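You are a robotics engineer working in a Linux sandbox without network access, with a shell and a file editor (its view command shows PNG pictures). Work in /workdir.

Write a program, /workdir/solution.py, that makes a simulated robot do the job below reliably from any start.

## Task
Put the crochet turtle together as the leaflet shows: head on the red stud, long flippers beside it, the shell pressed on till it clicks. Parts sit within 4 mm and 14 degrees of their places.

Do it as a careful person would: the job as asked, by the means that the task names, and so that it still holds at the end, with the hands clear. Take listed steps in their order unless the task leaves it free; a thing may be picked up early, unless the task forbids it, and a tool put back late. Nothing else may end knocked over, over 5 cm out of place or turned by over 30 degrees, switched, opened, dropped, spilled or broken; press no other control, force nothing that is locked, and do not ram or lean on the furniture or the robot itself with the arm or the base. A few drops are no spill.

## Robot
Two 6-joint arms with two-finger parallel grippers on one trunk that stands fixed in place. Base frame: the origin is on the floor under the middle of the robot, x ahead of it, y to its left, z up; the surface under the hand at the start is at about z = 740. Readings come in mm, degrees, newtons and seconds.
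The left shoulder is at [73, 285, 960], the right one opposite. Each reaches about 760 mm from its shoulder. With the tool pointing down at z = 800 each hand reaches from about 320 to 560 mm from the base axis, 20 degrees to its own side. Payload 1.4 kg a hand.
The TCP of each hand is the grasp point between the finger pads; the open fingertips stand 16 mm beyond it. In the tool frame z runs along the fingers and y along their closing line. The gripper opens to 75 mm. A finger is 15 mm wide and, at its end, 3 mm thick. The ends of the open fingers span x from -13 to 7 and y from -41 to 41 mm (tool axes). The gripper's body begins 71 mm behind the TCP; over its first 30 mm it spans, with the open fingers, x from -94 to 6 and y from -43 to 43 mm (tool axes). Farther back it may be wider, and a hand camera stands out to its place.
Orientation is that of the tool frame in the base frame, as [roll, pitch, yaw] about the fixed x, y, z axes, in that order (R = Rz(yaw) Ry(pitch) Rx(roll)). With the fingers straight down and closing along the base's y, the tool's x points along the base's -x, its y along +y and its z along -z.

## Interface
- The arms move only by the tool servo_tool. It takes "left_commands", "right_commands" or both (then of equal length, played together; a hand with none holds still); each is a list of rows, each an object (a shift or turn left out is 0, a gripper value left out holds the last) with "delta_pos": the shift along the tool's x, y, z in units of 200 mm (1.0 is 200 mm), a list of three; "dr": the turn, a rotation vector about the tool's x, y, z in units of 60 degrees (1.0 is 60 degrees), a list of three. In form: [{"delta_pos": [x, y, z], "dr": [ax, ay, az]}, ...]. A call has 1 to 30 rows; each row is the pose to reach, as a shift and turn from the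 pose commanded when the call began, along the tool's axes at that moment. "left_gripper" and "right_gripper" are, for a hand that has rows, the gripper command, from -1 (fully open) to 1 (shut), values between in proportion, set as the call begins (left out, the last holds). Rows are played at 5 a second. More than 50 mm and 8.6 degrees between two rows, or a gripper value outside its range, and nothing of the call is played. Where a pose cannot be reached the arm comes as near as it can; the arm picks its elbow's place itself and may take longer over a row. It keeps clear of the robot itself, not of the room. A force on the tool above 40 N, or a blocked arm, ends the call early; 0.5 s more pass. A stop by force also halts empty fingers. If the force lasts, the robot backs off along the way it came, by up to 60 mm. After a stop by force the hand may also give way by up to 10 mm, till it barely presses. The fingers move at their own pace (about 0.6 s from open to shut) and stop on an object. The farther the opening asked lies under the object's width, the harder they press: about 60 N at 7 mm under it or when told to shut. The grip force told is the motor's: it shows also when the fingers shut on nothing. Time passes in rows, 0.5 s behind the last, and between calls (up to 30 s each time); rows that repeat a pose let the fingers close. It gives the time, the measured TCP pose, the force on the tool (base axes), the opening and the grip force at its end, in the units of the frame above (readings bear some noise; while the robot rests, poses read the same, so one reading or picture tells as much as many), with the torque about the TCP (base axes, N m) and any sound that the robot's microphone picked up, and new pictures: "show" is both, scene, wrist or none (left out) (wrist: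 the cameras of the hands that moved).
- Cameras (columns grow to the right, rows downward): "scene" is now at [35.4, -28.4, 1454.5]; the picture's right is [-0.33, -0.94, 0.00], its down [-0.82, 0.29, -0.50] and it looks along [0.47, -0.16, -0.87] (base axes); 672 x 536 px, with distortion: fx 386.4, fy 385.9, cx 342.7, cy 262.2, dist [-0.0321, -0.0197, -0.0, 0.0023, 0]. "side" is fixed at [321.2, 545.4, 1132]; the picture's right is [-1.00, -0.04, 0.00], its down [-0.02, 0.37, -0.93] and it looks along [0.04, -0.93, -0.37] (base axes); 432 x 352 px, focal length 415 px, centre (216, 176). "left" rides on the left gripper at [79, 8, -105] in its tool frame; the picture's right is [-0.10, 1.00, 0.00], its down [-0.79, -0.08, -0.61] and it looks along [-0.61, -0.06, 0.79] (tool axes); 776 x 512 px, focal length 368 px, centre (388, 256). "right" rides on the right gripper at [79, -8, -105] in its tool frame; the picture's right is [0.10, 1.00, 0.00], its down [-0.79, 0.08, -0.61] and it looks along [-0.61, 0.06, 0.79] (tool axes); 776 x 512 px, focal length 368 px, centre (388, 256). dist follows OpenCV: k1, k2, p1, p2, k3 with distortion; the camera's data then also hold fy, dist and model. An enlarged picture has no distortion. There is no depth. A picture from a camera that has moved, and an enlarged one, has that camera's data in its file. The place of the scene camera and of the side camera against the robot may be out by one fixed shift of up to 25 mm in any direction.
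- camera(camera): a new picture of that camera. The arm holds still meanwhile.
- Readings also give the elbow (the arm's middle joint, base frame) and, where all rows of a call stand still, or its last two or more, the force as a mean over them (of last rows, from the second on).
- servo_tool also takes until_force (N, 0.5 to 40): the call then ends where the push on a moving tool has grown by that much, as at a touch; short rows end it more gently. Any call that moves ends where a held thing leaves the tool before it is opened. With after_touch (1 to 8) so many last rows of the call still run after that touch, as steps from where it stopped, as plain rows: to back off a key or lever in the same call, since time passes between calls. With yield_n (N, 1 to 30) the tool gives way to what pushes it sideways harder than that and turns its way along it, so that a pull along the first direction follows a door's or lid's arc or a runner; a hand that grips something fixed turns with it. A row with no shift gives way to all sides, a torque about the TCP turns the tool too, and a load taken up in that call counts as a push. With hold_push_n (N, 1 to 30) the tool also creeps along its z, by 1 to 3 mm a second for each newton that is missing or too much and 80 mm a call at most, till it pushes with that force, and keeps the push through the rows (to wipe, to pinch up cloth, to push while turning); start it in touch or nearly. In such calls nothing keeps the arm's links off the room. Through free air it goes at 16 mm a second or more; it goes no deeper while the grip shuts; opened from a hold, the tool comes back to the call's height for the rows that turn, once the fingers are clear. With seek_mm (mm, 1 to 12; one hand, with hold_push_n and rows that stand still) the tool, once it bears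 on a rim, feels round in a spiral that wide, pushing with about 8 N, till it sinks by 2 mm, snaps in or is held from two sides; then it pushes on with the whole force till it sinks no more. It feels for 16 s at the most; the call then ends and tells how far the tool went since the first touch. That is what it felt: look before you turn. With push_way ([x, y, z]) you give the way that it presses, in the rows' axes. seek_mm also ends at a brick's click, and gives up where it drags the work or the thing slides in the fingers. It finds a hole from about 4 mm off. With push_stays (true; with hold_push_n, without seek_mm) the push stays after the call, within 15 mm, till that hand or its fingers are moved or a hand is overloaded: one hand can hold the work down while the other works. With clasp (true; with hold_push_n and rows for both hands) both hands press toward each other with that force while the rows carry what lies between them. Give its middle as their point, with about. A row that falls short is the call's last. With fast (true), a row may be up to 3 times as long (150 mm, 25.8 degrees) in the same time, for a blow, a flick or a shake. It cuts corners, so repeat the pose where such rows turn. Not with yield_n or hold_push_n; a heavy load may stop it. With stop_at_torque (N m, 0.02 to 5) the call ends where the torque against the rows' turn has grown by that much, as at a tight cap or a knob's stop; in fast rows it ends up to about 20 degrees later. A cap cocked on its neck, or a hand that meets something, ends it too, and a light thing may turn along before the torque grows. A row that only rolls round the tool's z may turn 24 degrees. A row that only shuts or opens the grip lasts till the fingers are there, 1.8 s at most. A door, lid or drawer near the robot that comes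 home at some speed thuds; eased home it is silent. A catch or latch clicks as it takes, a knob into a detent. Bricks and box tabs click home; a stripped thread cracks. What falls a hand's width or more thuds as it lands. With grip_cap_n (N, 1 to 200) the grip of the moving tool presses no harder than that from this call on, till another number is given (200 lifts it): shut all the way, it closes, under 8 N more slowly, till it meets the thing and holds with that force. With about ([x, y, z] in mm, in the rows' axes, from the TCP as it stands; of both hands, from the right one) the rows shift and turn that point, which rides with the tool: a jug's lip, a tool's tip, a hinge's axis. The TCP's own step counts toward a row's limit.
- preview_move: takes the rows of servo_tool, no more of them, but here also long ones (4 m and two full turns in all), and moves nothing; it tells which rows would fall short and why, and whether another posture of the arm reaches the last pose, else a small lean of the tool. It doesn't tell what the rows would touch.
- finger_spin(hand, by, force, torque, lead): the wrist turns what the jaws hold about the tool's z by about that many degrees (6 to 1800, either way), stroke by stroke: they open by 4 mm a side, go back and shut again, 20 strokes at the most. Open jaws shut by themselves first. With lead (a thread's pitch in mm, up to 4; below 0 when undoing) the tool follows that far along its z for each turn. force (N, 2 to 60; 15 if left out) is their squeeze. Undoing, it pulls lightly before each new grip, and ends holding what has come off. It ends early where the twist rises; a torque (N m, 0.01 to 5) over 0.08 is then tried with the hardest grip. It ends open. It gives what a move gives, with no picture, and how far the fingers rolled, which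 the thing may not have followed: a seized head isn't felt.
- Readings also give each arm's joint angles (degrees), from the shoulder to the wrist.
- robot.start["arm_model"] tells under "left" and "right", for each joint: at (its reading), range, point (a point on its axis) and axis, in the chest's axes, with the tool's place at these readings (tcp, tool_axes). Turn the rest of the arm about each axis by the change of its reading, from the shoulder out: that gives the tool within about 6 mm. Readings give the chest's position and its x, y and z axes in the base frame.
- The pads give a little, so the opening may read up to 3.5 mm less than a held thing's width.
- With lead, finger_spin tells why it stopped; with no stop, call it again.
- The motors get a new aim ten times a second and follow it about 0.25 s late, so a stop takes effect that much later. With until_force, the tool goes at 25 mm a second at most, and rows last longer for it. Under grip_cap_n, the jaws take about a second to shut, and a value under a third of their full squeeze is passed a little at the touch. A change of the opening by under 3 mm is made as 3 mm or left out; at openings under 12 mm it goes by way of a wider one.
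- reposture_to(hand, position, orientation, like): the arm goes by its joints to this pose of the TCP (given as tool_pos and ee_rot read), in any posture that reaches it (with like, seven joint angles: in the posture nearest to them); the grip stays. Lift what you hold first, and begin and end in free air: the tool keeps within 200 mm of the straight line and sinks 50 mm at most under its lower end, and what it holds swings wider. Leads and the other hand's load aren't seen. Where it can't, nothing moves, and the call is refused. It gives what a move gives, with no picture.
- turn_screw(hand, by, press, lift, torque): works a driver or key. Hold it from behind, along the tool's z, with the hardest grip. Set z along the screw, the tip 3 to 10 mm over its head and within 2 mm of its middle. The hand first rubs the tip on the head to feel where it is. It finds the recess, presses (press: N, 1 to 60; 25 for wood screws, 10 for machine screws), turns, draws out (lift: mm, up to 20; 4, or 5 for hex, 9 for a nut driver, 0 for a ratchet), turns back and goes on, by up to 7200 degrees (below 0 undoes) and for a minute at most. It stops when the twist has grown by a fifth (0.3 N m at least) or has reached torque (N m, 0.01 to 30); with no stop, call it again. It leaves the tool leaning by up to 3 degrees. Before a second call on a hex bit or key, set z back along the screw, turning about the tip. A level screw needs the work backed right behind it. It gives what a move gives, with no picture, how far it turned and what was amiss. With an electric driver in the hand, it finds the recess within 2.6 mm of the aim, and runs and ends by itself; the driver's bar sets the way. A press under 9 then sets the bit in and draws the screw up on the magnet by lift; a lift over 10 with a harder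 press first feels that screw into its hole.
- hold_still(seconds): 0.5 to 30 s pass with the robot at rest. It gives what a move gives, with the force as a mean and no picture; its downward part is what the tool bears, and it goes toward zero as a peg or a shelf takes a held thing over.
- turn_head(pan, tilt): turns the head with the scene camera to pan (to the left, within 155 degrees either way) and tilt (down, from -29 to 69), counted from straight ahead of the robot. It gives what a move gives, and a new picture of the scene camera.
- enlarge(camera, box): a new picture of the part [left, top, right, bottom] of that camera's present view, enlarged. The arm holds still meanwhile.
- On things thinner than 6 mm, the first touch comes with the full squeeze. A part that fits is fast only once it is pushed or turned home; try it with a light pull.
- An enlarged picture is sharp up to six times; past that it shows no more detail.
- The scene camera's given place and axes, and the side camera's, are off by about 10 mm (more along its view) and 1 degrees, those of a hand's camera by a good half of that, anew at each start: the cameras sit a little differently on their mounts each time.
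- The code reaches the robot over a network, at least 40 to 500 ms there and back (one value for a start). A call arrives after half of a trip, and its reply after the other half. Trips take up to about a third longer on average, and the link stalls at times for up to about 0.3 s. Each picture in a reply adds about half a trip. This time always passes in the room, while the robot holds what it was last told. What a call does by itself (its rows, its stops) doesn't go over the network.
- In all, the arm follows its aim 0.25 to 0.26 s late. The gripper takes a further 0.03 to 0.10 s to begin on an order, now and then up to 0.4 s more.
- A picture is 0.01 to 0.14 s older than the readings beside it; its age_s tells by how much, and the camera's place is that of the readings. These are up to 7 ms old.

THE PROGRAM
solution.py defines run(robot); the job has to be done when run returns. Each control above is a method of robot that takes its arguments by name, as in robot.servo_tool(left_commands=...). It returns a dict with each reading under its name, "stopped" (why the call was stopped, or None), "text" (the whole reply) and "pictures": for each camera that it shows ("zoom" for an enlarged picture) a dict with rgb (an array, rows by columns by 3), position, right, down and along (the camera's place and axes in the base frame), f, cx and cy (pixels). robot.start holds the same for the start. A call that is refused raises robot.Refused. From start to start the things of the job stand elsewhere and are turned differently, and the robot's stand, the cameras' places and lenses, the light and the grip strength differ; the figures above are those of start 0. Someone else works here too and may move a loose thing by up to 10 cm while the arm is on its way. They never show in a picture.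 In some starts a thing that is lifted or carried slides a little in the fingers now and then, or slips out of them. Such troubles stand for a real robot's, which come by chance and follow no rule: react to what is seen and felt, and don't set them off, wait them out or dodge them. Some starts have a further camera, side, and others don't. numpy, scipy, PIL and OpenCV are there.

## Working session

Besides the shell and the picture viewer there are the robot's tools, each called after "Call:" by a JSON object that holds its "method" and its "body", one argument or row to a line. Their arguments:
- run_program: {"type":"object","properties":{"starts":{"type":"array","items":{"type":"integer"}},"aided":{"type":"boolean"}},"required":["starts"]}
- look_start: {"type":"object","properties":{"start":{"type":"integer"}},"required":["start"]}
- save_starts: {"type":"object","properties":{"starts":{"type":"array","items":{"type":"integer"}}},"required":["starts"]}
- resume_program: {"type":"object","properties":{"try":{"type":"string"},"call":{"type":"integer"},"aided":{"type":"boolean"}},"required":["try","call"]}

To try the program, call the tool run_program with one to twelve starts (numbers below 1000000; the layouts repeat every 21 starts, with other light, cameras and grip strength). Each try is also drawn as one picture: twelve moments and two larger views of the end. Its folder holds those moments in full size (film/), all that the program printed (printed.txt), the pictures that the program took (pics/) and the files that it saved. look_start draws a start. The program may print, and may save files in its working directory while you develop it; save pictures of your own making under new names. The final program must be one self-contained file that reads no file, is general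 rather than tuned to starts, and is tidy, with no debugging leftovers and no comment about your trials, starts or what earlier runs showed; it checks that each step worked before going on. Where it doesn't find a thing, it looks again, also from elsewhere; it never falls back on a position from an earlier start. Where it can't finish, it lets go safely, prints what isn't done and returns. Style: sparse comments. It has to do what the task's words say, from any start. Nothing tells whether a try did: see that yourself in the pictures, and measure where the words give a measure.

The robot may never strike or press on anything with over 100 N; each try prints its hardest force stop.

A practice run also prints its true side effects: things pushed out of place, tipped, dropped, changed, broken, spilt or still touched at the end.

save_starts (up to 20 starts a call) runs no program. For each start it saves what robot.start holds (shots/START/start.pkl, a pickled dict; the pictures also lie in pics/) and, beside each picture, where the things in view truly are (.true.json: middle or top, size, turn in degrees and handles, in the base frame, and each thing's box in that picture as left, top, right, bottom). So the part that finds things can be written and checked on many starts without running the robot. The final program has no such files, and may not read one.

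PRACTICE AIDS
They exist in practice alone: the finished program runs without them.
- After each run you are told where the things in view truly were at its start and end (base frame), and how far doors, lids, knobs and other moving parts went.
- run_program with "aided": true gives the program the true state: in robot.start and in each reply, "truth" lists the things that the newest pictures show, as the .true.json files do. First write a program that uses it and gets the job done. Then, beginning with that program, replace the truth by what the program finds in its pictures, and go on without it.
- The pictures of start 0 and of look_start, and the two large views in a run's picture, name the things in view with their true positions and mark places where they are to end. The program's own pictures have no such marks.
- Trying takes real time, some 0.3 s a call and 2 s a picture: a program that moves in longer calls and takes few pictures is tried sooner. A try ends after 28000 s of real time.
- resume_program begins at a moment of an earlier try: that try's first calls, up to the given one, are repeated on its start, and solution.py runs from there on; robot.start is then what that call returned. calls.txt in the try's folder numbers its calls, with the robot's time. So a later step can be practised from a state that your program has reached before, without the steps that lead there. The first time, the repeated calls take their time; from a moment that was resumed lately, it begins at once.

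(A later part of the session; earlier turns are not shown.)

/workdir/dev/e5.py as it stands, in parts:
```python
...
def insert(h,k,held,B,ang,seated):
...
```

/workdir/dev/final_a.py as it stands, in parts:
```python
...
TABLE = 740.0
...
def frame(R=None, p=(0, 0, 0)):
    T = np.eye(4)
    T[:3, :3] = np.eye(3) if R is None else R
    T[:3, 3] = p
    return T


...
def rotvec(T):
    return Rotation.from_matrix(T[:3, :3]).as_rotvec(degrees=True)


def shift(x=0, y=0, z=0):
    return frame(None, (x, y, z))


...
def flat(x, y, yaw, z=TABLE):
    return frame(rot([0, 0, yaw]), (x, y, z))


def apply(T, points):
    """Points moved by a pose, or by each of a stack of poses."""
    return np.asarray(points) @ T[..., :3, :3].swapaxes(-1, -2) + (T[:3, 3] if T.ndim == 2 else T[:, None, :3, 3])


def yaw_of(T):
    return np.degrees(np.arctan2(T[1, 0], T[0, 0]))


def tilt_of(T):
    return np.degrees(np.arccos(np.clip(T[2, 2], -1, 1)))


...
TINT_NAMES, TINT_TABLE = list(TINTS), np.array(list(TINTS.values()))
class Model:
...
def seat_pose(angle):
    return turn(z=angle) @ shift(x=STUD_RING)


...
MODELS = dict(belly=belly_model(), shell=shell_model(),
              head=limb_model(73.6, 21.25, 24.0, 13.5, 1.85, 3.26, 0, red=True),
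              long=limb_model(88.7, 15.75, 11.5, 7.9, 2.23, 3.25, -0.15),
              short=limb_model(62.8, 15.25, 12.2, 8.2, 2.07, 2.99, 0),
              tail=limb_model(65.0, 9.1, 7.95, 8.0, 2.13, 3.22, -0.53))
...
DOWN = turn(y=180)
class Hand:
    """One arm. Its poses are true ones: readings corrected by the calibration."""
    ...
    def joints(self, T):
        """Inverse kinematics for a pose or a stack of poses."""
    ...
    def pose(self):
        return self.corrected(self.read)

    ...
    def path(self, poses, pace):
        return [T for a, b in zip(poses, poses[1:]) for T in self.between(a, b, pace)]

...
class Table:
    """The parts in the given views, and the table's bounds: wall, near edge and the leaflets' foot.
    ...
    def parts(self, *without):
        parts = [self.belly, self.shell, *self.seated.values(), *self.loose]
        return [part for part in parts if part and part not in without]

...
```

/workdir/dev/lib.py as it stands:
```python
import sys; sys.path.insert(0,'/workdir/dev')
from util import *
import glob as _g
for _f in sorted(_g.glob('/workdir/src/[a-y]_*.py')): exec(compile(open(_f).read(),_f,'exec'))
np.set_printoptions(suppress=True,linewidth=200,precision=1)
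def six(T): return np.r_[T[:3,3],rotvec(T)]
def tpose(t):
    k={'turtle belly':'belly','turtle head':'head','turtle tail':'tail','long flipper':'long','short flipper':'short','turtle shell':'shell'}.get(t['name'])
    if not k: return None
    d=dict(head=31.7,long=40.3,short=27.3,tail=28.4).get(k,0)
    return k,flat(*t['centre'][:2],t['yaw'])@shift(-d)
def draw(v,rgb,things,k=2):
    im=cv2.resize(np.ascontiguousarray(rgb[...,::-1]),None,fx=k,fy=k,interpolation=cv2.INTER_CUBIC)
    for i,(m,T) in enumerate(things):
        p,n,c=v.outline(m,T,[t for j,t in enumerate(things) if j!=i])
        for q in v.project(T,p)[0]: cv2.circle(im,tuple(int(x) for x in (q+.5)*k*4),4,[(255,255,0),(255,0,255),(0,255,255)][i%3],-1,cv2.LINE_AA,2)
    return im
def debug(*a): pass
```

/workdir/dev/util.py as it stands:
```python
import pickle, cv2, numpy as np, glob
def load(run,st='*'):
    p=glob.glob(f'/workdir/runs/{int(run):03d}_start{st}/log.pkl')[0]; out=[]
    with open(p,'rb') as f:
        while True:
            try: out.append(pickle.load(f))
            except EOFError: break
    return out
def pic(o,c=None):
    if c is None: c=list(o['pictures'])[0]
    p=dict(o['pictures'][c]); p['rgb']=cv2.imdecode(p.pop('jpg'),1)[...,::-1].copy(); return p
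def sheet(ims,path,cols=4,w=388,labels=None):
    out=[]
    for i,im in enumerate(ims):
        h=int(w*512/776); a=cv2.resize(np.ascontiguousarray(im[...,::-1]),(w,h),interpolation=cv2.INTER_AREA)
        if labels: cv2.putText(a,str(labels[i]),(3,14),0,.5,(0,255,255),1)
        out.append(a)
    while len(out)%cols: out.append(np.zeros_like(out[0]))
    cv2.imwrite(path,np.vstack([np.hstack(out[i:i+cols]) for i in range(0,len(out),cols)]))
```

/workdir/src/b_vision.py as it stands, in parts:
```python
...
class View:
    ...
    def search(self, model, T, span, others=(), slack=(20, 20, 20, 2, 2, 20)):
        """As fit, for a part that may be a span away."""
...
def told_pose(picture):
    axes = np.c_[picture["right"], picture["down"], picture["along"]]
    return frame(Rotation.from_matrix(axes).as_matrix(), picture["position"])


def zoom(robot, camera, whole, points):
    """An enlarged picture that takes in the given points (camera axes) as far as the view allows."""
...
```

```bash
cd /workdir; export OMP_NUM_THREADS=1 OPENBLAS_NUM_THREADS=1; cat > dev/t_54.py <<'E'
exec(open('/workdir/dev/lib.py').read())
import types, json
L=load(22,54); S=dict(L[0][3]); S['pictures']={c:pic(S,c) for c in S['pictures']}
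rb=types.SimpleNamespace(start=S); H=[Hand(rb,n) for n in('left','right')]
def P(n,d='runs/021_start54'):
    p=json.load(open(f'{d}/pics/{n:03d}_zoom.json')); p['rgb']=cv2.imread(f'{d}/pics/{n:03d}_zoom.png')[...,::-1].copy(); return p
fs=sorted(glob.glob('runs/021_start54/pics/*zoom.json'))
ns=[int(f.split('/')[-1][:3]) for f in fs]
sc=[n for n in ns if P(n)['position'][2]>1400]
anchor=np.array([-10.8,20.1,4.2])
for n in sc[::2][:10]:
    ps=[P(n),P(n+1)]; t=Table([View(p,shift(*anchor)@told_pose(p)) for p in ps],[],None)
    print(n,[(p.kind,p.pose[:2,3].round().tolist(),round(yaw_of(p.pose))) for p in t.parts()])
h=H[0]; told=h.mount.copy()
for n in ns:
    if n not in sc and n<250:
        T=told_pose(P(n))@inv(told); print(n,T[:3,3],round(yaw_of(T)),round(tilt_of(T)),h.joints(T))
E
python dev/t_54.py
```

```text
7 [('belly', [406.0, -43.0], -70), ('shell', [477.0, -282.0], 0), ('head', [220.0, -250.0], 38), ('short', [506.0, 87.0], 144), ('short', [294.0, 68.0], 174), ('long', [365.0, 277.0], -82), ('long', [335.0, -218.0], -72), ('tail', [427.0, 200.0], -7)]
14 [('belly', [406.0, -43.0], -70), ('shell', [477.0, -282.0], 0), ('head', [220.0, -250.0], 38), ('short', [506.0, 87.0], 142), ('short', [294.0, 68.0], 174), ('long', [365.0, 277.0], -82), ('long', [335.0, -218.0], -72), ('tail', [427.0, 201.0], -7)]
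16 [('belly', [406.0, -43.0], -70), ('shell', [477.0, -282.0], 0), ('head', [220.0, -250.0], 39), ('short', [294.0, 68.0], 174), ('short', [506.0, 87.0], 143), ('long', [365.0, 277.0], -82), ('long', [335.0, -218.0], -72), ('tail', [427.0, 201.0], -7)]
25 [('belly', [476.0, -8.0], -70), ('shell', [477.0, -282.0], 0), ('head', [220.0, -250.0], 37), ('short', [294.0, 68.0], 174), ('short', [505.0, 87.0], 143), ('long', [365.0, 277.0], -82), ('long', [335.0, -218.0], -72), ('tail', [427.0, 200.0], -7)]
52 [('belly', [378.0, -21.0], -24), ('shell', [477.0, -282.0], 0), ('head', [220.0, -250.0], 38), ('short', [506.0, 87.0], 144), ('short', [294.0, 68.0], 174), ('long', [365.0, 277.0], -82), ('long', [335.0, -218.0], -72), ('tail', [427.0, 201.0], -7)]
92 [('belly', [378.0, -21.0], -24), ('shell', [477.0, -282.0], 0), ('short', [294.0, 68.0], 174), ('short', [505.0, 87.0], 142), ('long', [365.0, 277.0], -82), ('head', [414.0, -37.0], -25), ('long', [335.0, -217.0], -72), ('tail', [427.0, 201.0], -7)]
122 [('belly', [378.0, -21.0], -24), ('shell', [477.0, -282.0], 0), ('short', [294.0, 68.0], 174), ('short', [505.0, 87.0], 143), ('long', [366.0, 277.0], -82), ('head', [414.0, -37.0], -25), ('long', [335.0, -217.0], -72), ('tail', [427.0, 201.0], -7)]
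156 [('belly', [375.0, -19.0], -23), ('shell', [476.0, -281.0], 0), ('short', [504.0, 89.0], 142), ('short', [291.0, 70.0], 174), ('long', [364.0, 279.0], -83), ('head', [413.0, -33.0], -26), ('long', [333.0, -216.0], -72), ('tail', [426.0, 203.0], -7)]
185 [('belly', [374.0, -19.0], -23), ('shell', [475.0, -281.0], 0), ('short', [504.0, 89.0], 143), ('short', [292.0, 70.0], 173), ('long', [364.0, 279.0], -83), ('head', [412.0, -33.0], -26), ('long', [333.0, -216.0], -72), ('tail', [426.0, 203.0], -7)]
209 [('belly', [374.0, -19.0], -23), ('shell', [476.0, -281.0], 0), ('short', [504.0, 89.0], 143), ('short', [292.0, 70.0], 175), ('long', [350.0, 136.0], 93), ('head', [412.0, -35.0], -24), ('long', [333.0, -216.0], -72), ('tail', [426.0, 203.0], -8)]
4 [ 329.2  300.6 1127.6] -180 130 [  0.2 -28.2  88.7  69.9   0.1  -0. ]
5 [ 330.2 -301.5 1130.1] -164 130 [-73.9  56.4   0.  105.5 -46.9 -76.8]
11 [365.7 -97.3 871.7] -135 180 [-47.5  59.   27.3  93.8  -0.4 -92.3]
21 [407.1 -39.6 821.9] -130 180 [-39.2  55.   46.1  78.7  -0.  -89.2]
30 [479.9 -12.8 828.4] 122 178 [-38.6  78.5   0.   99.9  -0.9  19.8]
32 [478.6  -9.8 799.2] 122 178 [-38.3  81.4   0.   96.9  -0.4  20. ]
39 [473.2 -12.8 779.8] 122 178 [-38.4  83.4   0.   95.2   1.4  19.9]
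43 [378.5 -25.7 784.5] 167 178 [-42.8  57.8  49.5  70.6   0.3 -29.7]
56 [ 262.9 -225.5  821.4] -131 178 [ -65.2   78.8    0.    99.7   -1.3 -113.9]
58 [ 265.7 -222.7  796.5] -131 178 [ -64.7   81.5    0.    96.6   -1.  -113.9]
66 [ 262.3 -226.5  788.9] -131 178 [ -65.    82.4    0.    95.7   -0.3 -114.1]
70 [461.6 -61.3 803.4] 168 177 [-39.7  81.1   0.   96.1   0.3 -27.7]
73 [460.4 -59.8 784.5] 168 177 [-39.6  83.1   0.   94.4   0.7 -27.2]
76 [460.2 -58.8 779.4] 168 177 [-39.5  83.6   0.   93.7   0.7 -27.2]
78 [461.3 -58.5 778.1] 168 177 [-39.5  83.7   0.   93.5   0.5 -27.1]
80 [460.2 -59.7 774.9] 168 177 [-39.6  84.    0.   93.2   0.6 -27.2]
83 [460.4 -60.2 773.2] 168 177 [-39.7  84.2   0.   93.    0.5 -27.2]
88 [457.8 -61.1 803.2] 168 177 [-39.7  81.2   0.   96.4   1.4 -27.3]
95 [367.2 233.7 812.1] 98 180 [-19.3  24.2 101.7  54.1   0.1  62.5]
98 [376.9 225.1 786. ] 93 179 [-20.7  30.2  99.9  51.1  -0.5  66.3]
106 [376.9 227.7 777.6] 93 178 [-20.3  31.9  99.6  50.6  -0.5  67. ]
110 [458.7  23.4 778.9] -151 173 [-31.   80.8   5.8  99.6  -2.1 -59.7]
115 [378.5 225.7 781.5] 93 178 [-20.5  31.5  99.1  51.1  -0.5  66.3]
125 [363.9 234.7 813. ] 98 178 [-19.6  25.2 100.3  56.7  -0.3  62.8]
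127 [379.9 225.1 786.1] 93 177 [-20.4  31.7  97.5  53.5  -0.3  66.8]
133 [378.9 226.1 777.5] 92 177 [-20.4  32.7  98.3  51.6  -0.4  67.2]
137 [461.2  24.8 780.2] -152 174 [-30.5  81.6   4.  100.3  -1.5 -58.9]
143 [431.4  40.1 793.9] -155 177 [-30.8  58.3  46.7  77.8  -1.2 -55.9]
148 [383.  224.1 782.1] 92 178 [-20.5  32.2  97.7  52.   -0.6  67. ]
159 [363.9 234.6 812.7] 96 177 [-19.6  25.4 100.1  57.2  -0.1  64.1]
161 [381.8 225.5 788.2] 92 177 [-20.3  31.5  97.1  53.8  -0.4  67.2]
168 [379.4 226.9 777.8] 92 176 [-20.2  33.3  97.2  52.9  -0.4  67.3]
171 [457.3  27.3 780.9] -152 173 [-30.4  82.2   3.  101.8  -1.  -58.5]
174 [444.4  34.  786.2] -152 178 [-29.7  56.8  51.2  70.    1.1 -57.7]
178 [381.6 223.9 779.8] 92 177 [-20.6  33.4  96.6  53.3  -0.4  67. ]
188 [366.8 231.8 810.7] -85 177 [ -4.7  21.6 106.1  55.4  -0.1 -99.5]
190 [379.6 221.5 786.1] -87 177 [ -6.3  27.5 104.1  51.2  -0.1 -99.5]
198 [374.5 224.5 775.1] -87 176 [ -6.   29.  105.   49.7  -0.4 -98.6]
203 [359.1 179.9 781.2] 88 177 [-29.   32.1  98.3  52.5  -0.3  62.6]
213 [349.2 183.3 810.4] -90 177 [ -14.3   20.4  107.8   54.7   -0.4 -104.5]
215 [357.8 175.7 786.5] -91 177 [ -15.2   25.8  106.7   50.2   -0.3 -103.8]
221 [351.9 177.6 776. ] -92 177 [ -15.2   26.9  108.2   48.2   -0.4 -103.3]
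225 [459.8  22.  793.7] -151 177 [-30.3  70.7  22.8  89.7   0.3 -59.4]
228 [458.   18.8 777.9] -154 177 [-30.6  72.2  23.3  87.5   0.9 -56.9]
230 [458.   19.  775.5] -154 177 [-30.6  72.5  23.3  87.3   0.9 -56.8]
232 [458.8  18.6 772.3] -154 177 [-30.6  73.   23.   87.1   0.9 -56.8]
234 [459.1  18.4 770.5] -154 177 [-30.6  72.9  23.6  86.3   0.9 -56.8]
236 [458.3  18.8 767.4] -154 177 [-30.6  72.8  24.7  85.5   0.9 -56.8]
238 [459.1  19.1 765.8] -154 177 [-30.5  73.   24.6  85.3   0.9 -56.7]
243 [457.   21.  794.7] -154 176 [-30.4  72.3  19.6  91.9   1.1 -56.4]
```

```bash
cd /workdir; export OMP_NUM_THREADS=1 OPENBLAS_NUM_THREADS=1; cat > dev/t_54b.py <<'E'
exec(open('/workdir/dev/lib.py').read())
import types, json
L=load(22,54); S=dict(L[0][3]); S['pictures']={c:pic(S,c) for c in S['pictures']}
rb=types.SimpleNamespace(start=S); H=[Hand(rb,n) for n in('left','right')]
def P(n,d='runs/021_start54'):
    p=json.load(open(f'{d}/pics/{n:03d}_zoom.json')); p['rgb']=cv2.imread(f'{d}/pics/{n:03d}_zoom.png')[...,::-1].copy(); return p
h=H[0]; told=h.mount.copy(); mount=told.copy(); mount[:3,3]=[86.8,13.3,-111.7]
M=Model([(TINT_NAMES[t],c) for t,c in zip(MODELS['belly'].tints,MODELS['belly'].corners)]+[(TINT_NAMES[t],apply(seat_pose(0),c)) for t,c in zip(MODELS['head'].tints,MODELS['head'].corners)])
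ims=[]
for n in (110,137,143,171,225,228):
    p=P(n); T=told_pose(p)@inv(told); v=View(p,T@mount)
    best=max((v.search(M,flat(378+dx,-21+dy,-28,TABLE+dz),30,[],(20,20,20,6,6,20)) for dx in(-30,0,30) for dy in(-30,0,30) for dz in (0,-15)),key=by_score)
    B=best[0]; print(n,round(best[1],2),'belly',B[:3,3],round(yaw_of(B)),'tiltxy',np.degrees(B[:2,2]),'tool in belly',six(inv(B@seat_pose(54))@T@DOWN))
    ims.append(draw(v,p['rgb'],[(M,B)],1)[...,::-1])
sheet(ims,'v/s.png',3,520)
E
python dev/t_54b.py
```

```text
110 0.79 belly [349.1   4.8 726.7] -29 tiltxy [ 9.3 -5.6] tool in belly [ 60.8 -19.8  67.2  -2.9  -4.3   3.8]
137 0.86 belly [346.2   6.4 725.8] -29 tiltxy [ 9.8 -5.8] tool in belly [ 65.  -21.4  71.   -4.   -4.2   3.5]
143 0.7 belly [376.6 -18.  743.2] -28 tiltxy [ 2.8 -1.9] tool in belly [33.  31.3 51.4  0.  -1.2 -0.6]
171 0.75 belly [340.5   9.2 725.5] -29 tiltxy [10.4 -5.2] tool in belly [ 65.2 -23.   73.7  -2.9  -4.1   3.1]
225 0.66 belly [378.  -17.4 745.2] -29 tiltxy [3.2 0.3] tool in belly [48.1  1.6 53.2  1.2 -1.   3.8]
228 0.71 belly [379.5 -18.3 745.1] -29 tiltxy [3.1 0. ] tool in belly [45.1  0.7 37.1  0.7 -0.3  1. ]
```

View /workdir/v/s.png

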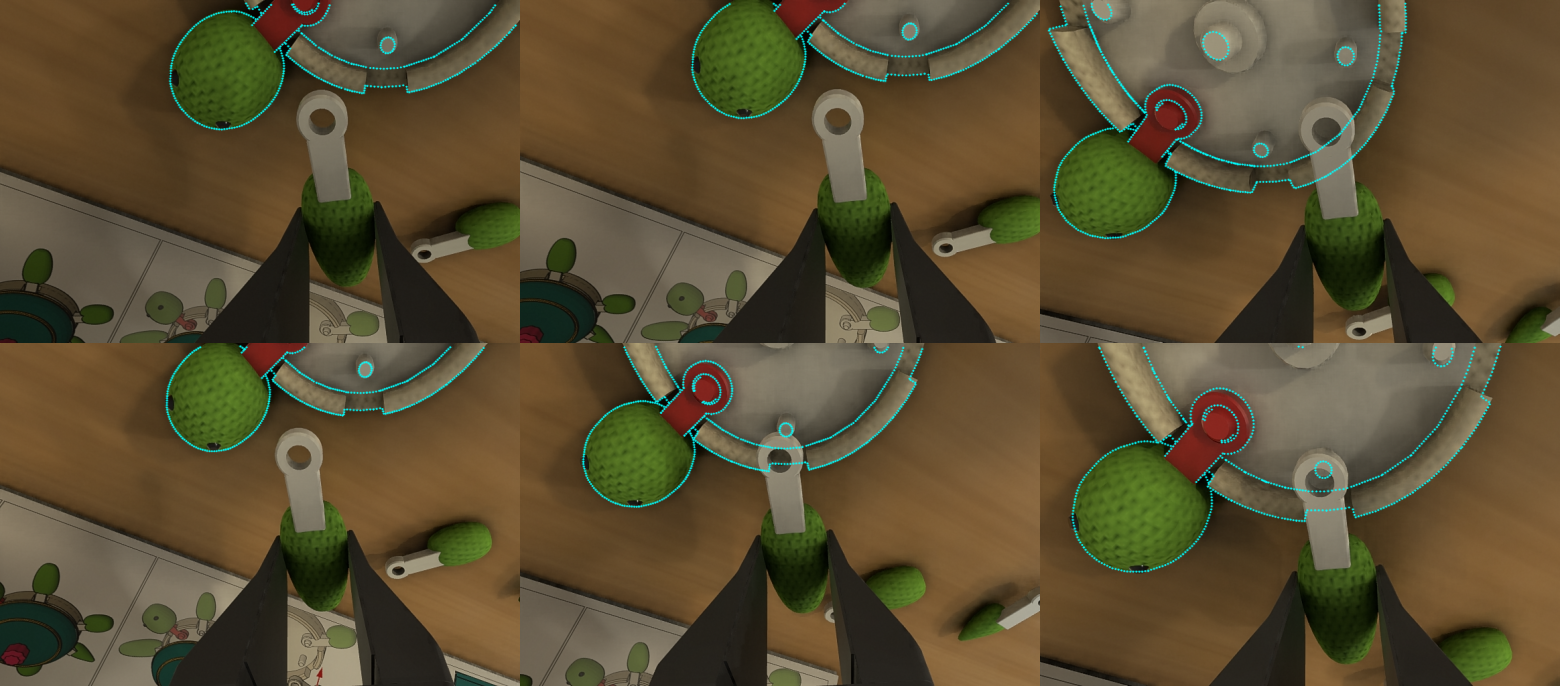

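```bash
cd /workdir; sed -n 80,100p runs/021_start54/calls.txt; python - <<'E'
import sys; sys.path.insert(0,'dev')
from util import *
S=load(22,54)[0][3]
a=S['arm_model']['left']; print(a['range']); print(a['at'])
E
cat > solution.py <<'E'
import numpy as np
def run(robot):
    print(robot.start['text'][:1500])
    for i in range(4):
        r = robot.enlarge(camera='left', box=[100, 0, 676, 380])
        p = r['pictures']['zoom']
        print(r.get('time'), p['position'], p['along'], r.get('left_joint angles'), r.get('left_tool_pos'), r.get('left_ee_rot'))
    for i in range(3):
        r = robot.hold_still(seconds=0.5)
        print(r['time'], r['left_joint angles'], r['left_tool_pos'], r['left_ee_rot'], r['left_ft_force'], r['left_torque'])
        r = robot.enlarge(camera='left', box=[100, 0, 676, 380])
E
```

```text
80 164.0 s servo_tool
81 165.4 s servo_tool
82 166.8 s servo_tool
83 169.8 s servo_tool
84 171.8 s servo_tool
85 172.4 s enlarge
86 174.5 s servo_tool
87 179.7 s servo_tool
88 180.2 s enlarge
89 182.8 s servo_tool
90 184.5 s servo_tool
91 189.8 s servo_tool
92 190.4 s enlarge
93 192.9 s servo_tool
94 194.5 s servo_tool
95 196.3 s servo_tool
96 198.5 s servo_tool
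97 203.4 s servo_tool
98 203.9 s enlarge
99 204.7 s enlarge
100 210.4 s servo_tool
[[-148.0, 173.0], [-88.0, 118.0], [0.0, 0.0], [2.0, 175.0], [-88.0, 88.0], [2.0, 178.0], [-118.0, 118.0]]
[15.94, 13.33, 0.0, 87.42, 80.05, 89.64, 15.86]
```

Call:
{"method": "resume_program", "body": {
  "try": "021_start54",
  "call": 87
}}

```text
start 54: the program ran to its end; ended at 190 s after 10 calls; force stops 0; side effects: tt long0 is still touched; picture: runs/023_start54/film.png
truly, at the start (base frame, mm): turtle belly middle [412.0, -49.0, 757.0], turned -71.0 degrees; turtle head middle [249.0, -235.0, 758.0], turned 37.0 degrees; turtle tail middle [463.0, 189.0, 748.0], turned -8.0 degrees; long flipper middle [379.0, 231.0, 749.0], turned -83.0 degrees; short flipper middle [492.0, 95.0, 750.0], turned 142.0 degrees; long flipper middle [351.0, -262.0, 749.0], turned -73.0 degrees; short flipper middle [275.0, 66.0, 750.0], turned 172.0 degrees; turtle shell middle [481.0, -290.0, 770.0], turned 106.0 degrees; leaflet middle [689.0, -80.0, 873.0], turned -90.0 degrees; leaflet middle [689.0, 380.0, 873.0], turned -90.0 degrees; skein middle [365.0, 565.0, 753.0], turned -60.0 degrees; skein middle [445.0, 565.0, 753.0], turned -20.0 degrees
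truly, at the end (base frame, mm): turtle belly middle [384.0, -27.0, 757.0], turned -25.0 degrees; turtle head middle [449.0, -57.0, 759.0], turned -25.0 degrees; turtle tail middle [463.0, 189.0, 748.0], turned -8.0 degrees; long flipper middle [443.0, 20.0, 767.0], turned 33.0 degrees; short flipper middle [492.0, 95.0, 750.0], turned 142.0 degrees; long flipper middle [351.0, -262.0, 749.0], turned -73.0 degrees; short flipper middle [275.0, 66.0, 750.0], turned 172.0 degrees; turtle shell middle [481.0, -290.0, 770.0], turned 106.0 degrees; leaflet middle [689.0, -80.0, 873.0], turned -90.0 degrees; leaflet middle [689.0, 380.0, 873.0], turned -90.0 degrees
truly, parts that move: teal kit box right side turns from 90 (shut) to 0 (open) degrees: 0 at the start, 0 to 0 on the way, 0 at the end
time: 179.7
left_tool_pos: [454.2, 25.2, 782.3]
left_ee_rot: [172.9, -1.7, -151.4]
left_ft_force: [9.1, -4.5, -1.1]
left_torque: [0.02, 0.08, -0.04]
left_opening: 30.8
left_finger_force: 42.2
left_joint angles: [31.1, 78.7, 0.0, 23.3, 85.0, 92.1, 59.8]
left_elbow: [298.9, 155.9, 1012.1]
right_tool_pos: [330.8, -303.4, 1135.3]
right_ee_rot: [-179.1, 51.1, 178.8]
right_ft_force: [-0.8, 1.1, -0.4]
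right_torque: [-0.02, -0.03, 0.0]
right_opening: 74.9
right_finger_force: 0.0
right_joint angles: [0.5, -28.4, 0.0, 101.6, 55.8, 92.2, 1.1]
right_elbow: [-46.0, -301.0, 1192.2]
left joints allow a turn about the tool's z of: [0.0, -50.0]
chest position: [0.0, 0.1, 959.8]
chest axes: [[1.0, 0.0, 0.0], [0.0, 1.0, 0.0], [0.0, 0.0, 1.0]]
head pan, tilt: [-9.9, 60.1]
None [391.9 -15.1 886.1] [ 0.505   0.3093 -0.8058] None None None
None [392.6 -15.7 885.6] [ 0.5042  0.3118 -0.8054] None None None
None [392.5 -15.6 885.6] [ 0.5042  0.3118 -0.8054] None None None
None [392.5 -15.6 885.5] [ 0.5043  0.3118 -0.8053] None None None
184.4 [31.0, 79.7, 0.0, 21.9, 84.5, 92.1, 60.0] [458.2, 23.4, 778.6] [173.6, -1.3, -151.1] [6.5, -3.5, -2.1] [0.04, 0.07, 0.01]
186.6 [31.0, 79.7, 0.0, 22.0, 84.5, 92.1, 60.0] [458.2, 23.4, 778.8] [173.6, -1.3, -151.1] [6.8, -4.2, -1.7] [0.01, 0.06, -0.03]
188.9 [31.0, 79.6, 0.0, 22.0, 84.5, 92.1, 60.0] [458.2, 23.4, 778.9] [173.6, -1.3, -151.1] [5.7, -3.6, -2.7] [0.02, 0.04, -0.04]
```

```bash
cd /workdir; ls runs/023_start54/pics; python - <<'E'
import sys; sys.path.insert(0,'dev')
from util import *
import json
fs=sorted(glob.glob('runs/023_start54/pics/*zoom.png'))[-8:]
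for f in fs: print(f[-14:],json.load(open(f[:-4]+'.json')))
sheet([cv2.imread(f)[...,::-1] for f in fs],'v/s.png',4,388,[f[-14:] for f in fs])
print(json.load(open('runs/021_start54/pics/110_zoom.json')))
E
```

```text
111_zoom.json
111_zoom.png
112_zoom.json
112_zoom.png
113_zoom.json
113_zoom.png
114_zoom.json
114_zoom.png
116_zoom.json
116_zoom.png
118_zoom.json
118_zoom.png
120_zoom.json
120_zoom.png
s/111_zoom.png {'position': [391.9, -15.1, 886.1], 'right': [-0.3855, 0.9161, 0.1101], 'down': [0.7723, 0.255, 0.5819], 'along': [0.505, 0.3093, -0.8058], 'f': 495.6, 'cx': 388.0, 'cy': 344.9, 'age_s': 0.123}
s/112_zoom.png {'position': [392.6, -15.7, 885.6], 'right': [-0.3906, 0.9141, 0.1092], 'down': [0.7702, 0.2596, 0.5827], 'along': [0.5042, 0.3118, -0.8054], 'f': 495.6, 'cx': 388.0, 'cy': 344.9, 'age_s': 0.11}
s/113_zoom.png {'position': [392.5, -15.6, 885.6], 'right': [-0.3906, 0.914, 0.1093], 'down': [0.7702, 0.2595, 0.5827], 'along': [0.5042, 0.3118, -0.8054], 'f': 495.6, 'cx': 388.0, 'cy': 344.9, 'age_s': 0.123}
s/114_zoom.png {'position': [392.5, -15.6, 885.5], 'right': [-0.3907, 0.914, 0.1092], 'down': [0.7701, 0.2596, 0.5828], 'along': [0.5043, 0.3118, -0.8053], 'f': 495.6, 'cx': 388.0, 'cy': 344.9, 'age_s': 0.11}
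s/116_zoom.png {'position': [392.5, -15.6, 885.6], 'right': [-0.3907, 0.914, 0.1093], 'down': [0.7701, 0.2595, 0.5827], 'along': [0.5042, 0.3119, -0.8053], 'f': 495.6, 'cx': 388.0, 'cy': 344.9, 'age_s': 0.121}
s/118_zoom.png {'position': [392.4, -15.6, 885.7], 'right': [-0.3907, 0.914, 0.1093], 'down': [0.7702, 0.2595, 0.5827], 'along': [0.5042, 0.3119, -0.8053], 'f': 495.6, 'cx': 388.0, 'cy': 344.9, 'age_s': 0.098}
s/120_zoom.png {'position': [392.4, -15.6, 885.9], 'right': [-0.3907, 0.914, 0.1094], 'down': [0.7702, 0.2595, 0.5827], 'along': [0.5041, 0.3119, -0.8053], 'f': 495.6, 'cx': 388.0, 'cy': 344.9, 'age_s': 0.123}
{'position': [391.9, -15.3, 886.1], 'right': [-0.3855, 0.9161, 0.1097], 'down': [0.7721, 0.2551, 0.5821], 'along': [0.5053, 0.3091, -0.8057], 'f': 495.6, 'cx': 522.7, 'cy': 344.9, 'age_s': 0.123}
```

View /workdir/v/s.png

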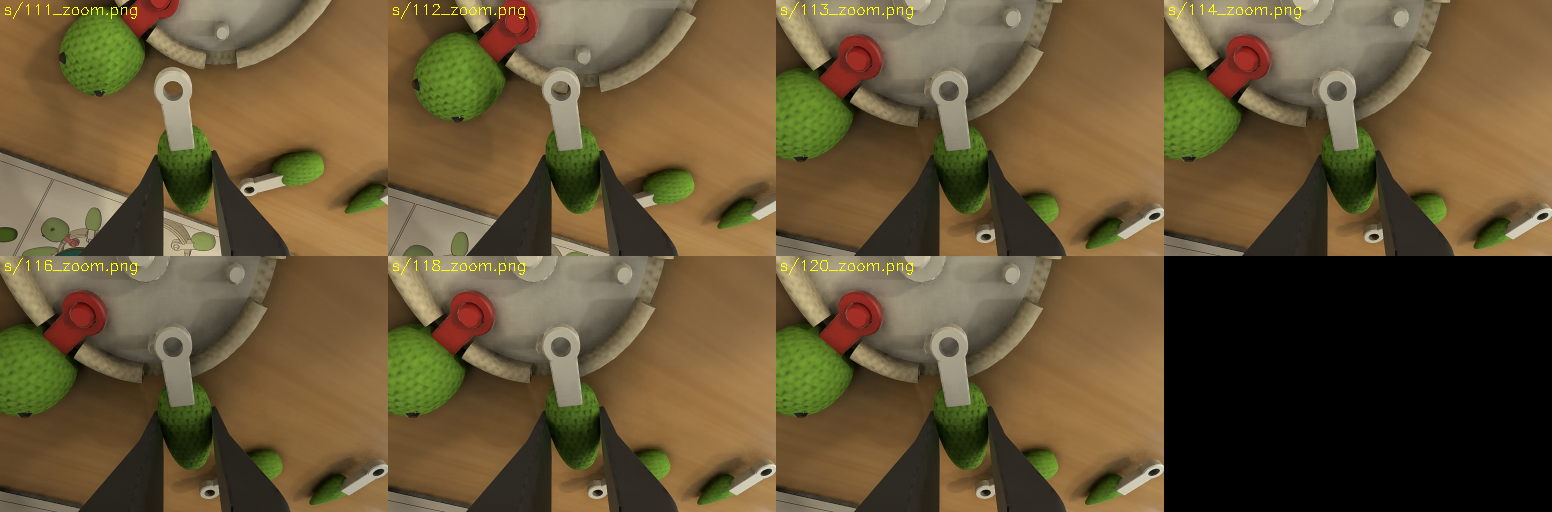

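```bash
cd /workdir; export OMP_NUM_THREADS=1 OPENBLAS_NUM_THREADS=1; cat dev/rec.py dev/dbg.py; cat > dev/t_rest.py <<'E'
exec(open('/workdir/dev/lib.py').read())
TB=pickle.load(open('dev/tables.pkl','rb'))
print([(st,[T[:2,3].round().tolist() for k,T in d['TH'] if k=='belly'][0]) for st,d in TB.items()])
D=[]
for run,st in [(22,54),(22,59),(22,60),(22,66),(20,22),(20,33),(20,25),(17,53),(17,55),(17,56)]:
    L=load(run,st); S=L[0][3]; read={}; mount={}
    def rd(o,n): return frame(Rotation.from_euler('xyz',o[n+'_ee_rot'],degrees=True).as_matrix(),o[n+'_tool_pos'])
    for n in('left','right'): read[n]=rd(S,n); mount[n]=inv(read[n])@told_pose(S['pictures'][n])
    d=[]
    for i,e in enumerate(L[1:],1):
        o=e[3]
        if not isinstance(o,dict): continue
        if 'left_tool_pos' in o:
            for n in read: read[n]=rd(o,n)
        elif 'zoom' in o.get('pictures',{}):
            n=[a for a in e if isinstance(a,dict) and 'camera' in a][0]['camera']
            if n in read:
                T=told_pose(o['pictures']['zoom'])@inv(mount[n]); x=inv(read[n])@T
                d.append((norm(x[:3,3]),norm(rotvec(x)),i))
    d=np.array(d); print(run,st,len(d),'mm pct',np.percentile(d[:,0],[50,80,90,97,100]).round(2).tolist(),'deg',np.percentile(d[:,1],[50,90,100]).round(2).tolist(), d[d[:,0]>1,2])
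E
python dev/t_rest.py
```

```text
import pickle as _pk
class Recorder:
    def __init__(s, robot):
        s._r = robot; s.start = robot.start; s.Refused = robot.Refused; s.n = 0
        s.f = open('log.pkl', 'wb'); s.put('start', {}, robot.start)
    def put(s, name, kw, o):
        d = dict(o); d['pictures'] = {}
        for c, p in (o.get('pictures') or {}).items():
            q = dict(p); q['jpg'] = cv2.imencode('.jpg', q.pop('rgb')[..., ::-1], [1, 97])[1]; d['pictures'][c] = q
        _pk.dump((s.n, name, kw, d), s.f); s.f.flush(); s.n += 1
    def __getattr__(s, name):
        def call(**kw):
            o = getattr(s._r, name)(**kw); s.put(name, kw, o); return o
        return call
_run = run
def run(robot):
    _N[0] = Recorder(robot); _run(_N[0])

np.set_printoptions(suppress=True, linewidth=200, precision=1)
_N = [None]
def six(T): return np.r_[T[:3, 3], rotvec(T)]
def debug(*a): print('[%d]' % (_N[0].n - 1), *a, flush=True)
import pickle as _pk
_fit, _ff = View.fit, open('fits.pkl', 'wb')
def _name(m): return next((k for k, v in MODELS.items() if v is m), 'fingers' if len(m.corners) == 4 else 'marks')
def _logfit(self, model, T, *a, **k):
    r = _fit(self, model, T, *a, **k)
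    _pk.dump((_N[0].n - 1, self.pose, _name(model), T, r[0], r[1]), _ff); _ff.flush()
    return r
View.fit = _logfit
[(21, [493.0, -253.0]), (22, [456.0, -68.0]), (23, [444.0, 16.0]), (24, [421.0, -79.0]), (25, [367.0, -229.0]), (26, [447.0, -50.0]), (27, [503.0, 196.0]), (28, [533.0, -202.0]), (29, [550.0, -88.0]), (30, [501.0, -103.0]), (31, [409.0, -110.0]), (32, [331.0, -147.0]), (33, [412.0, -49.0]), (34, [489.0, 31.0]), (35, [460.0, -100.0]), (36, [460.0, -18.0]), (37, [331.0, -47.0]), (38, [535.0, -23.0]), (39, [324.0, -238.0]), (40, [579.0, -101.0])]
22 54 114 mm pct [1.15, 1.67, 2.74, 3.88, 4.05] deg [0.09, 0.17, 0.24] [  4.  17.  19.  27.  30.  43.  60. 114. 116. 123. 126. 132. 134. 136. 138. 140. 142. 144. 146. 150. 156. 158. 163. 166. 176. 178. 183. 186. 192. 194. 196. 198. 200. 202. 204. 206. 208. 212. 229.
 240. 242. 248. 251. 254. 256. 258. 260. 262. 264. 266. 268. 270. 272. 274. 276. 280. 296. 317. 321. 326. 328. 330. 332. 334. 336.]
22 59 115 mm pct [0.73, 1.48, 2.06, 2.37, 3.21] deg [0.1, 0.16, 0.28] [ 29. 136. 138. 143. 145. 154. 156. 164. 168. 172. 174. 176. 178. 180. 182. 184. 186. 190. 197. 199. 205. 208. 211. 213. 215. 217. 219. 223. 227. 232. 234. 242. 278. 296. 298. 303. 306.]
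22 60 117 mm pct [0.65, 1.13, 2.75, 3.14, 7.5] deg [0.1, 0.17, 1.23] [  3.  81.  83.  85.  87. 100. 102. 108. 111. 115. 119. 121. 123. 125. 127. 129. 131. 133. 135. 137. 141. 178. 221. 231. 235. 241. 243. 252. 261. 267. 271. 327.]
22 66 108 mm pct [0.56, 0.89, 1.99, 3.24, 4.25] deg [0.1, 0.16, 0.24] [144. 146. 153. 209. 234. 236. 241. 244. 247. 250. 252. 254. 256. 258. 260. 262. 266. 274. 323.]
20 22 136 mm pct [1.08, 1.68, 2.96, 3.13, 3.25] deg [0.15, 0.29, 0.35] [  3.  26.  35.  37.  43. 114. 115. 117. 126. 127. 129. 135. 139. 151. 192. 194. 200. 203. 209. 211. 213. 217. 219. 223. 230. 235. 239. 241. 243. 245. 247. 249. 251. 253. 257. 262. 264. 271. 275.
 281. 285. 287. 289. 291. 293. 295. 297. 299. 301. 303. 307. 314. 316. 324. 335. 337. 344. 347. 358. 360. 367. 370. 375. 377. 379. 381. 383. 385. 387. 389. 391. 395.]
20 33 143 mm pct [1.43, 1.92, 2.77, 3.79, 4.11] deg [0.13, 0.21, 0.29] [  4.  17.  19.  26.  29.  48. 104. 119. 121. 128. 139. 140. 142. 152. 155. 165. 167. 174. 177. 183. 186. 188. 190. 192. 194. 196. 198. 200. 204. 210. 212. 217. 227. 229. 235. 238. 241. 243. 245.
 247. 249. 251. 253. 255. 257. 259. 263. 278. 288. 290. 296. 299. 302. 304. 306. 308. 310. 312. 314. 316. 318. 322. 330. 340. 352. 360. 363. 365. 367. 369. 371. 373. 376. 378. 380. 382. 384. 386.
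 388. 390. 392. 394. 396. 398. 402. 410. 432. 434. 442. 457. 459. 479. 489. 491. 502.]
20 25 125 mm pct [0.91, 1.32, 3.21, 4.46, 4.52] deg [0.11, 0.19, 0.24] [  3.   4.  16.  28.  52.  62.  73.  75.  80. 114. 116. 121. 125. 129. 131. 133. 137. 139. 141. 151. 153. 159. 169. 171. 173. 193. 195. 201. 204. 222. 226. 230. 233. 235. 237. 239. 241. 243. 245.
 247. 251. 278. 280. 287. 313. 322. 324. 333. 337. 339. 341. 343. 345. 347. 349. 353. 362. 370. 392.]
17 53 113 mm pct [0.7, 1.22, 1.73, 2.73, 2.85] deg [0.06, 0.1, 0.16] [ 36.  64. 100. 159. 169. 180. 182. 188. 190. 237. 239. 244. 247. 257. 259. 265. 269. 272. 274. 276. 278. 280. 282. 284. 286. 290. 307. 340.]
17 55 114 mm pct [0.64, 1.01, 2.0, 2.77, 2.87] deg [0.09, 0.14, 0.24] [ 38.  40.  45.  48.  71.  74.  78.  90. 109. 112. 114. 116. 118. 120. 122. 124. 126. 130. 156. 168. 172. 225. 257. 303.]
17 56 105 mm pct [0.75, 1.17, 2.93, 3.11, 3.3] deg [0.13, 0.22, 0.29] [  3.   4.  18.  23.  73. 151. 153. 208. 218. 223. 225. 231. 235. 239. 244. 246. 248. 250. 252. 254. 256. 258. 260. 262. 266. 275. 280. 283. 288. 292. 294. 300.]
```

```bash
cd /workdir; export OMP_NUM_THREADS=1 OPENBLAS_NUM_THREADS=1; cat > dev/t_rest2.py <<'E'
exec(open('/workdir/dev/lib.py').read())
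import types
for f in sorted(glob.glob('runs/01[5-9]_*/log.pkl')+glob.glob('runs/02[02]_*/log.pkl')):
    run,st=int(f[5:8]),int(f.split('start')[1].split('/')[0])
    L=load(run,st); S=dict(L[0][3]); read={}; mount={}; last={}
    rb=types.SimpleNamespace(start=S); H={n:Hand(rb,n) for n in('left','right')}
    def rd(o,n): return frame(Rotation.from_euler('xyz',o[n+'_ee_rot'],degrees=True).as_matrix(),o[n+'_tool_pos'])
    for n in H: read[n]=rd(S,n); mount[n]=inv(read[n])@told_pose(S['pictures'][n])
    low=0
    for i,name,kw,o in L[1:]:
        if 'left_tool_pos' in o:
            for n in read: read[n]=rd(o,n); last=o
        elif name=='enlarge' and kw['camera'] in read:
            n=kw['camera']; T=told_pose(o['pictures']['zoom'])@inv(mount[n]); x=inv(read[n])@T
            q=H[n].joints(read[n]); low+=q[2]<16
            if norm(rotvec(x))>0.45 or q[2]<12: print(run,st,i,n,'moved %.1f mm %.2f deg'%(norm(x[:3,3]),norm(rotvec(x))),q,last[n+'_joint angles'],'age',o['pictures']['zoom']['age_s'])
E
python dev/t_rest2.py; grep -n -B3 -A8 'MOVE left short' runs/022_start60/printed.txt | cut -c1-180 | head -50
```

```text
15 20 215 right moved 1.4 mm 0.25 deg [ 64.2  79.9   3.4  97.8   0.5 -21.5] [64.2, 80.4, 0.0, 16.2, 84.6, 90.5, -21.5] age 0.048
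15 20 224 right moved 1.3 mm 0.11 deg [ 63.9  78.7   8.5  94.7   0.6 -21.9] [63.9, 78.6, 0.0, 22.5, 80.8, 90.5, -21.9] age 0.037
15 43 130 left moved 2.6 mm 0.12 deg [-56.8  76.1  10.6  95.4   4.2  79.4] [56.9, 75.9, 0.0, 24.9, 81.3, 85.8, -79.4] age 0.043
15 43 253 left moved 2.9 mm 0.12 deg [ -24.3   80.6    4.    84.5   -2.3 -115.6] [24.3, 80.5, 0.0, 18.0, 70.6, 92.3, 115.6] age 0.019
15 43 262 left moved 1.8 mm 0.20 deg [ -23.6   78.4   11.6   79.8   -2.4 -115.2] [23.6, 78.3, 0.0, 25.6, 65.9, 92.3, 115.1] age 0.038
15 48 93 right moved 1.0 mm 0.17 deg [63.8 79.2  6.7 96.3  0.3 27. ] [63.8, 79.5, 0.0, 19.9, 82.8, 90.4, 27.0] age 0.026
15 48 100 right moved 0.9 mm 0.12 deg [64.2 83.   0.  98.9  0.6 27. ] [64.2, 82.3, 0.0, 15.2, 84.4, 90.6, 27.0] age 0.039
15 48 114 right moved 0.7 mm 0.11 deg [64.4 80.8  1.6 98.6  0.6 27.7] [64.4, 79.6, 0.0, 17.8, 83.6, 90.6, 27.7] age 0.052
18 22 339 left moved 2.4 mm 0.32 deg [ -24.5   78.     9.6   82.3   -3.1 -115.5] [24.5, 77.7, 0.0, 24.1, 68.1, 93.1, 115.5] age 0.031
22 60 243 left moved 7.5 mm 1.23 deg [-31.8  82.4   3.9  82.4 -27.4 -59.1] [31.8, 82.3, 0.0, 18.0, 68.4, 117.4, 59.0] age 0.04
22 60 252 left moved 1.9 mm 0.23 deg [-24.7  78.6   9.6  77.4  -7.8 -57. ] [24.7, 79.0, 0.0, 22.6, 64.0, 97.8, 57.0] age 0.044
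205-[235]  travel right 1 0 32
206-[238] survey [('belly', [376.0, -161.0], 126), ('shell', [487.0, -423.0], 0), ('tail', [474.0, -39.0], 118), ('short', [539.0, 33.0], 27)] [('head', 0), ('long', 54), ('long', 
207-[238] seat costs [[inf, inf], [0.0, 0.0]]
208:[238] MOVE left short (0, -30, 0) [324. -13.] 30 None
209-[238]  travel left 1 0 10
210-[241]  sight left short 0.77 [ 10.6 -21.6  -5.4  -0.3  -0.9   3.3] z -5.4 tilt 1.0
211-[243]  sight left short 0.06 [-0.6  2.9  2.4  0.1  0.  -4.9] z -2.2 tilt 1.2
212-Trouble: the short flipper isn't where it was seen
213-[244]  travel left 1 0 29
214-[248] survey [('belly', [381.0, -165.0], 126), ('shell', [492.0, -427.0], 0), ('short', [544.0, 29.0], 26), ('tail', [479.0, -44.0], 118)] [('head', 0), ('long', 54), ('long', 
215-[248] seat costs [[inf, inf], [0.0, 0.0]]
216:[248] MOVE left short (0, -15, -12) [328. -17.] 30 None
217-[248]  travel left 1 0 10
218-[250]  sight left short 0.81 [  8.7 -18.   -6.9   0.2  -0.8   4.9] z -6.9 tilt 0.8
219-[252]  sight left short 0.04 [-0.3 -3.5 -0.6  0.   0.   4.6] z -5.5 tilt 0.5
220-Trouble: the short flipper isn't where it was seen
221-[253]  travel left 1 0 29
222-[257] survey [('belly', [386.0, -165.0], 126), ('shell', [496.0, -427.0], 0), ('tail', [483.0, -44.0], 117), ('short', [548.0, 29.0], 26)] [('head', 0), ('long', 54), ('long', 
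223-[257] seat costs [[inf, inf], [0.0, 0.0]]
224:[257] MOVE left short (0, -30, -12) [332. -17.] 30 None
225-[257]  travel left 1 0 28
226-[259]  sight left short 0.73 [  4.5 -20.4  -3.2  -1.6   0.2   6.7] z -3.2 tilt 1.6
227-[261]  sight left short 0.76 [-2.2  0.4 -0.8 -0.4 -0.3 -0.3] z -3.5 tilt 2.1
228-[264]  at grasp [-0.7  0.1  0.8 -0.3 -0.1 -0.2] [-3.1, 2.0, 0.4]
229-[265]  gripped 28.3 [-1.3 -0.8  1.1 -0.1 -0.2 -0.3]
230-[267]    load 0.78 [ 1.1 -0.3  0.8 -0.6  0.3 -1.1] 28.3
231-[267]  travel left 2 0 41
232-[271]    load 0.77 [ 0.2 -0.1 -0.1  0.3 -0.  -0. ] 28.3
```

```bash
cd /workdir; for e in "015_start20 215" "015_start20 224" "015_start43 130" "015_start43 253" "015_start43 262" "015_start48 93" "015_start48 100" "015_start48 114" "018_start22 339"; do set -- $e; echo "== $e"; grep -A2 "^\[$2\]" runs/$1/printed.txt | cut -c1-170 | head -4; done; cat dev/show.py; python dev/show.py 22 60 241 243 250 252
```

```text
== 015_start20 215
[215]  sight right long 0.84 [-2.1 -1.1  0.1 -0.2 -0.3 -0.1] z 3.6 tilt 1.1
[221]  at grasp [ 0.3 -0.3  0.6 -0.1  0.1 -0.1] [-0.1, -0.2, 0.3]
[222]  gripped 30.8 [ 0.   0.1  0.7 -0.1  0.3 -0.2]
== 015_start20 224
[224]    load 0.81 [ 2.3 -0.  -0.1  0.   0.5  0.1] 30.8
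[224]  travel right 6 0 16
[225] SHORT out of reach, approached as far as the arm can: row 3 (row 3: the arm can't take that pose from this posture; short by 10.0 mm and 0.0 degrees)
right joints allow a turn about the tool's z of: [0.0, -
== 015_start43 130
[130]    load 0.77 [ 0.1 -0.2 -0.3 -1.8 -0.2 -0.1] 31.0
[130]   see 0.82 eye [ 4.9  3.2 34.6 -1.5  0.1 -2.9] belly [-5.7  3.1 -0.2 -0.2 -0.4  3.1]
[134]    load 0.75 [-0.2  0.1  0.4 -0.2  0.2  0.1] 31.0
[134]   see 0.90 eye [ 1.6  0.4 19.6 -0.9 -0.  -0.7] belly [-1.2  0.6 -0.3  0.4 -0.1  0.3]
== 015_start43 253
[253]  sight left tail 0.91 [ 2.5 -1.7 -0.6  0.4 -0.2  0.3] z -2.1 tilt 1.4
[255] SHORT out of reach, approached as far as the arm can: row 3 (row 3: the arm can't take that pose from this posture; short by 5.0 mm and 0.0 degrees)
right_tool_pos: [336.2, -305.7, 1138.4]
== 015_start43 262
[262]    SLID 0.51 [-3.1  4.5 -2.5 -1.8 -5.2 -2.8] 19.2
[262]  travel left 3 0 23
[265]    SLID 0.7 [-0.7 -0.4 -0.9  2.  -4.3  1.4] 19.2
[268]  set down [-0.7  1.1  1.5  0.7  0.5 -0.3] [-0.2, -0.4, 3.6]
== 015_start48 93
[93]  sight right long 0.86 [ 0.3 -0.2 -0.3  0.4 -0.4 -0. ] z 3.4 tilt 0.1
[94] SHORT out of reach, approached as far as the arm can: row 1 (row 1: the arm can't take that pose from this posture; short by 4.0 mm and 0.0 degrees)
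right joints allow a turn about the tool's z of: [90.0, 0
== 015_start48 100
[100]    load 0.86 [-1.3 -0.2 -1.   2.   0.3 -0.1] 30.9
[100]  travel right 10 -9.3 19
[101] SHORT out of reach, approached as far as the arm can: row 1 (row 1: the arm can't take that pose from this posture; short by 10.0 mm and 1.0 degrees)
right joints allow a turn about the tool's z of: [90.0, 
== 015_start48 114
[114]  sight right long 0.87 [-0.8 -0.5 -1.4  0.2 -0.2 -0.1] z 1.1 tilt 0.7
[121]  at grasp [ 0.1  0.3  1.9 -0.1 -0.3 -0.3] [0.5, 1.8, -0.1]
[122]  gripped 30.9 [ 1.4 -0.1  1.8 -0.1 -0.  -0.5]
== 018_start22 339
[339]  sight left tail 0.86 [ 2.6 -1.2 -0.8 -0.2 -0.4  0.4] z -3.2 tilt 0.1
[346]  at grasp [-2.   4.  -1.7  0.1  0.3 -0.1] [1.4, -1.5, 1.8]
[347]  gripped 19.2 [-1.8  3.8 -0.7  0.1  0.1 -0.1]
"""python dev/show.py run start n1 n2 ... : the last fit of each model drawn on those pictures"""
exec(open('/workdir/dev/lib.py').read())
def fits(run,st):
    out=[]
    with open(glob.glob(f'/workdir/runs/{int(run):03d}_start{st}/fits.pkl')[0],'rb') as f:
        while True:
            try: out.append(pickle.load(f))
            except EOFError: return out
if __name__=='__main__':
    L=load(sys.argv[1],sys.argv[2]); F=fits(sys.argv[1],sys.argv[2]); ims=[]
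    for a in sys.argv[3:]:
        n=int(a.rstrip('p')); p=pic(L[n][3]); fs=[f for f in F if f[0]==n and f[2] in MODELS]; im=np.ascontiguousarray(p['rgb'][...,::-1])
        if fs and not a.endswith('p'):
            keep=[f for i,f in enumerate(fs) if not any(g[2]==f[2] and norm((g[4]-f[4])[:3,3])<25 for g in fs[i+1:])]
            keep=[f for f in keep if np.allclose(f[1],fs[-1][1])]
            im=draw(View(p,fs[-1][1]),p['rgb'],[(MODELS[f[2]],f[4]) for f in keep],1)
        im=cv2.resize(im,(776,512)); cv2.putText(im,a,(4,16),0,.6,(0,255,255),1); ims.append(im)
    if len(ims)%2 and len(ims)>1: ims.append(ims[0]*0)
    cv2.imwrite('v/s.png',np.vstack([np.hstack(ims[i:i+2]) for i in range(0,len(ims),2)]))
```

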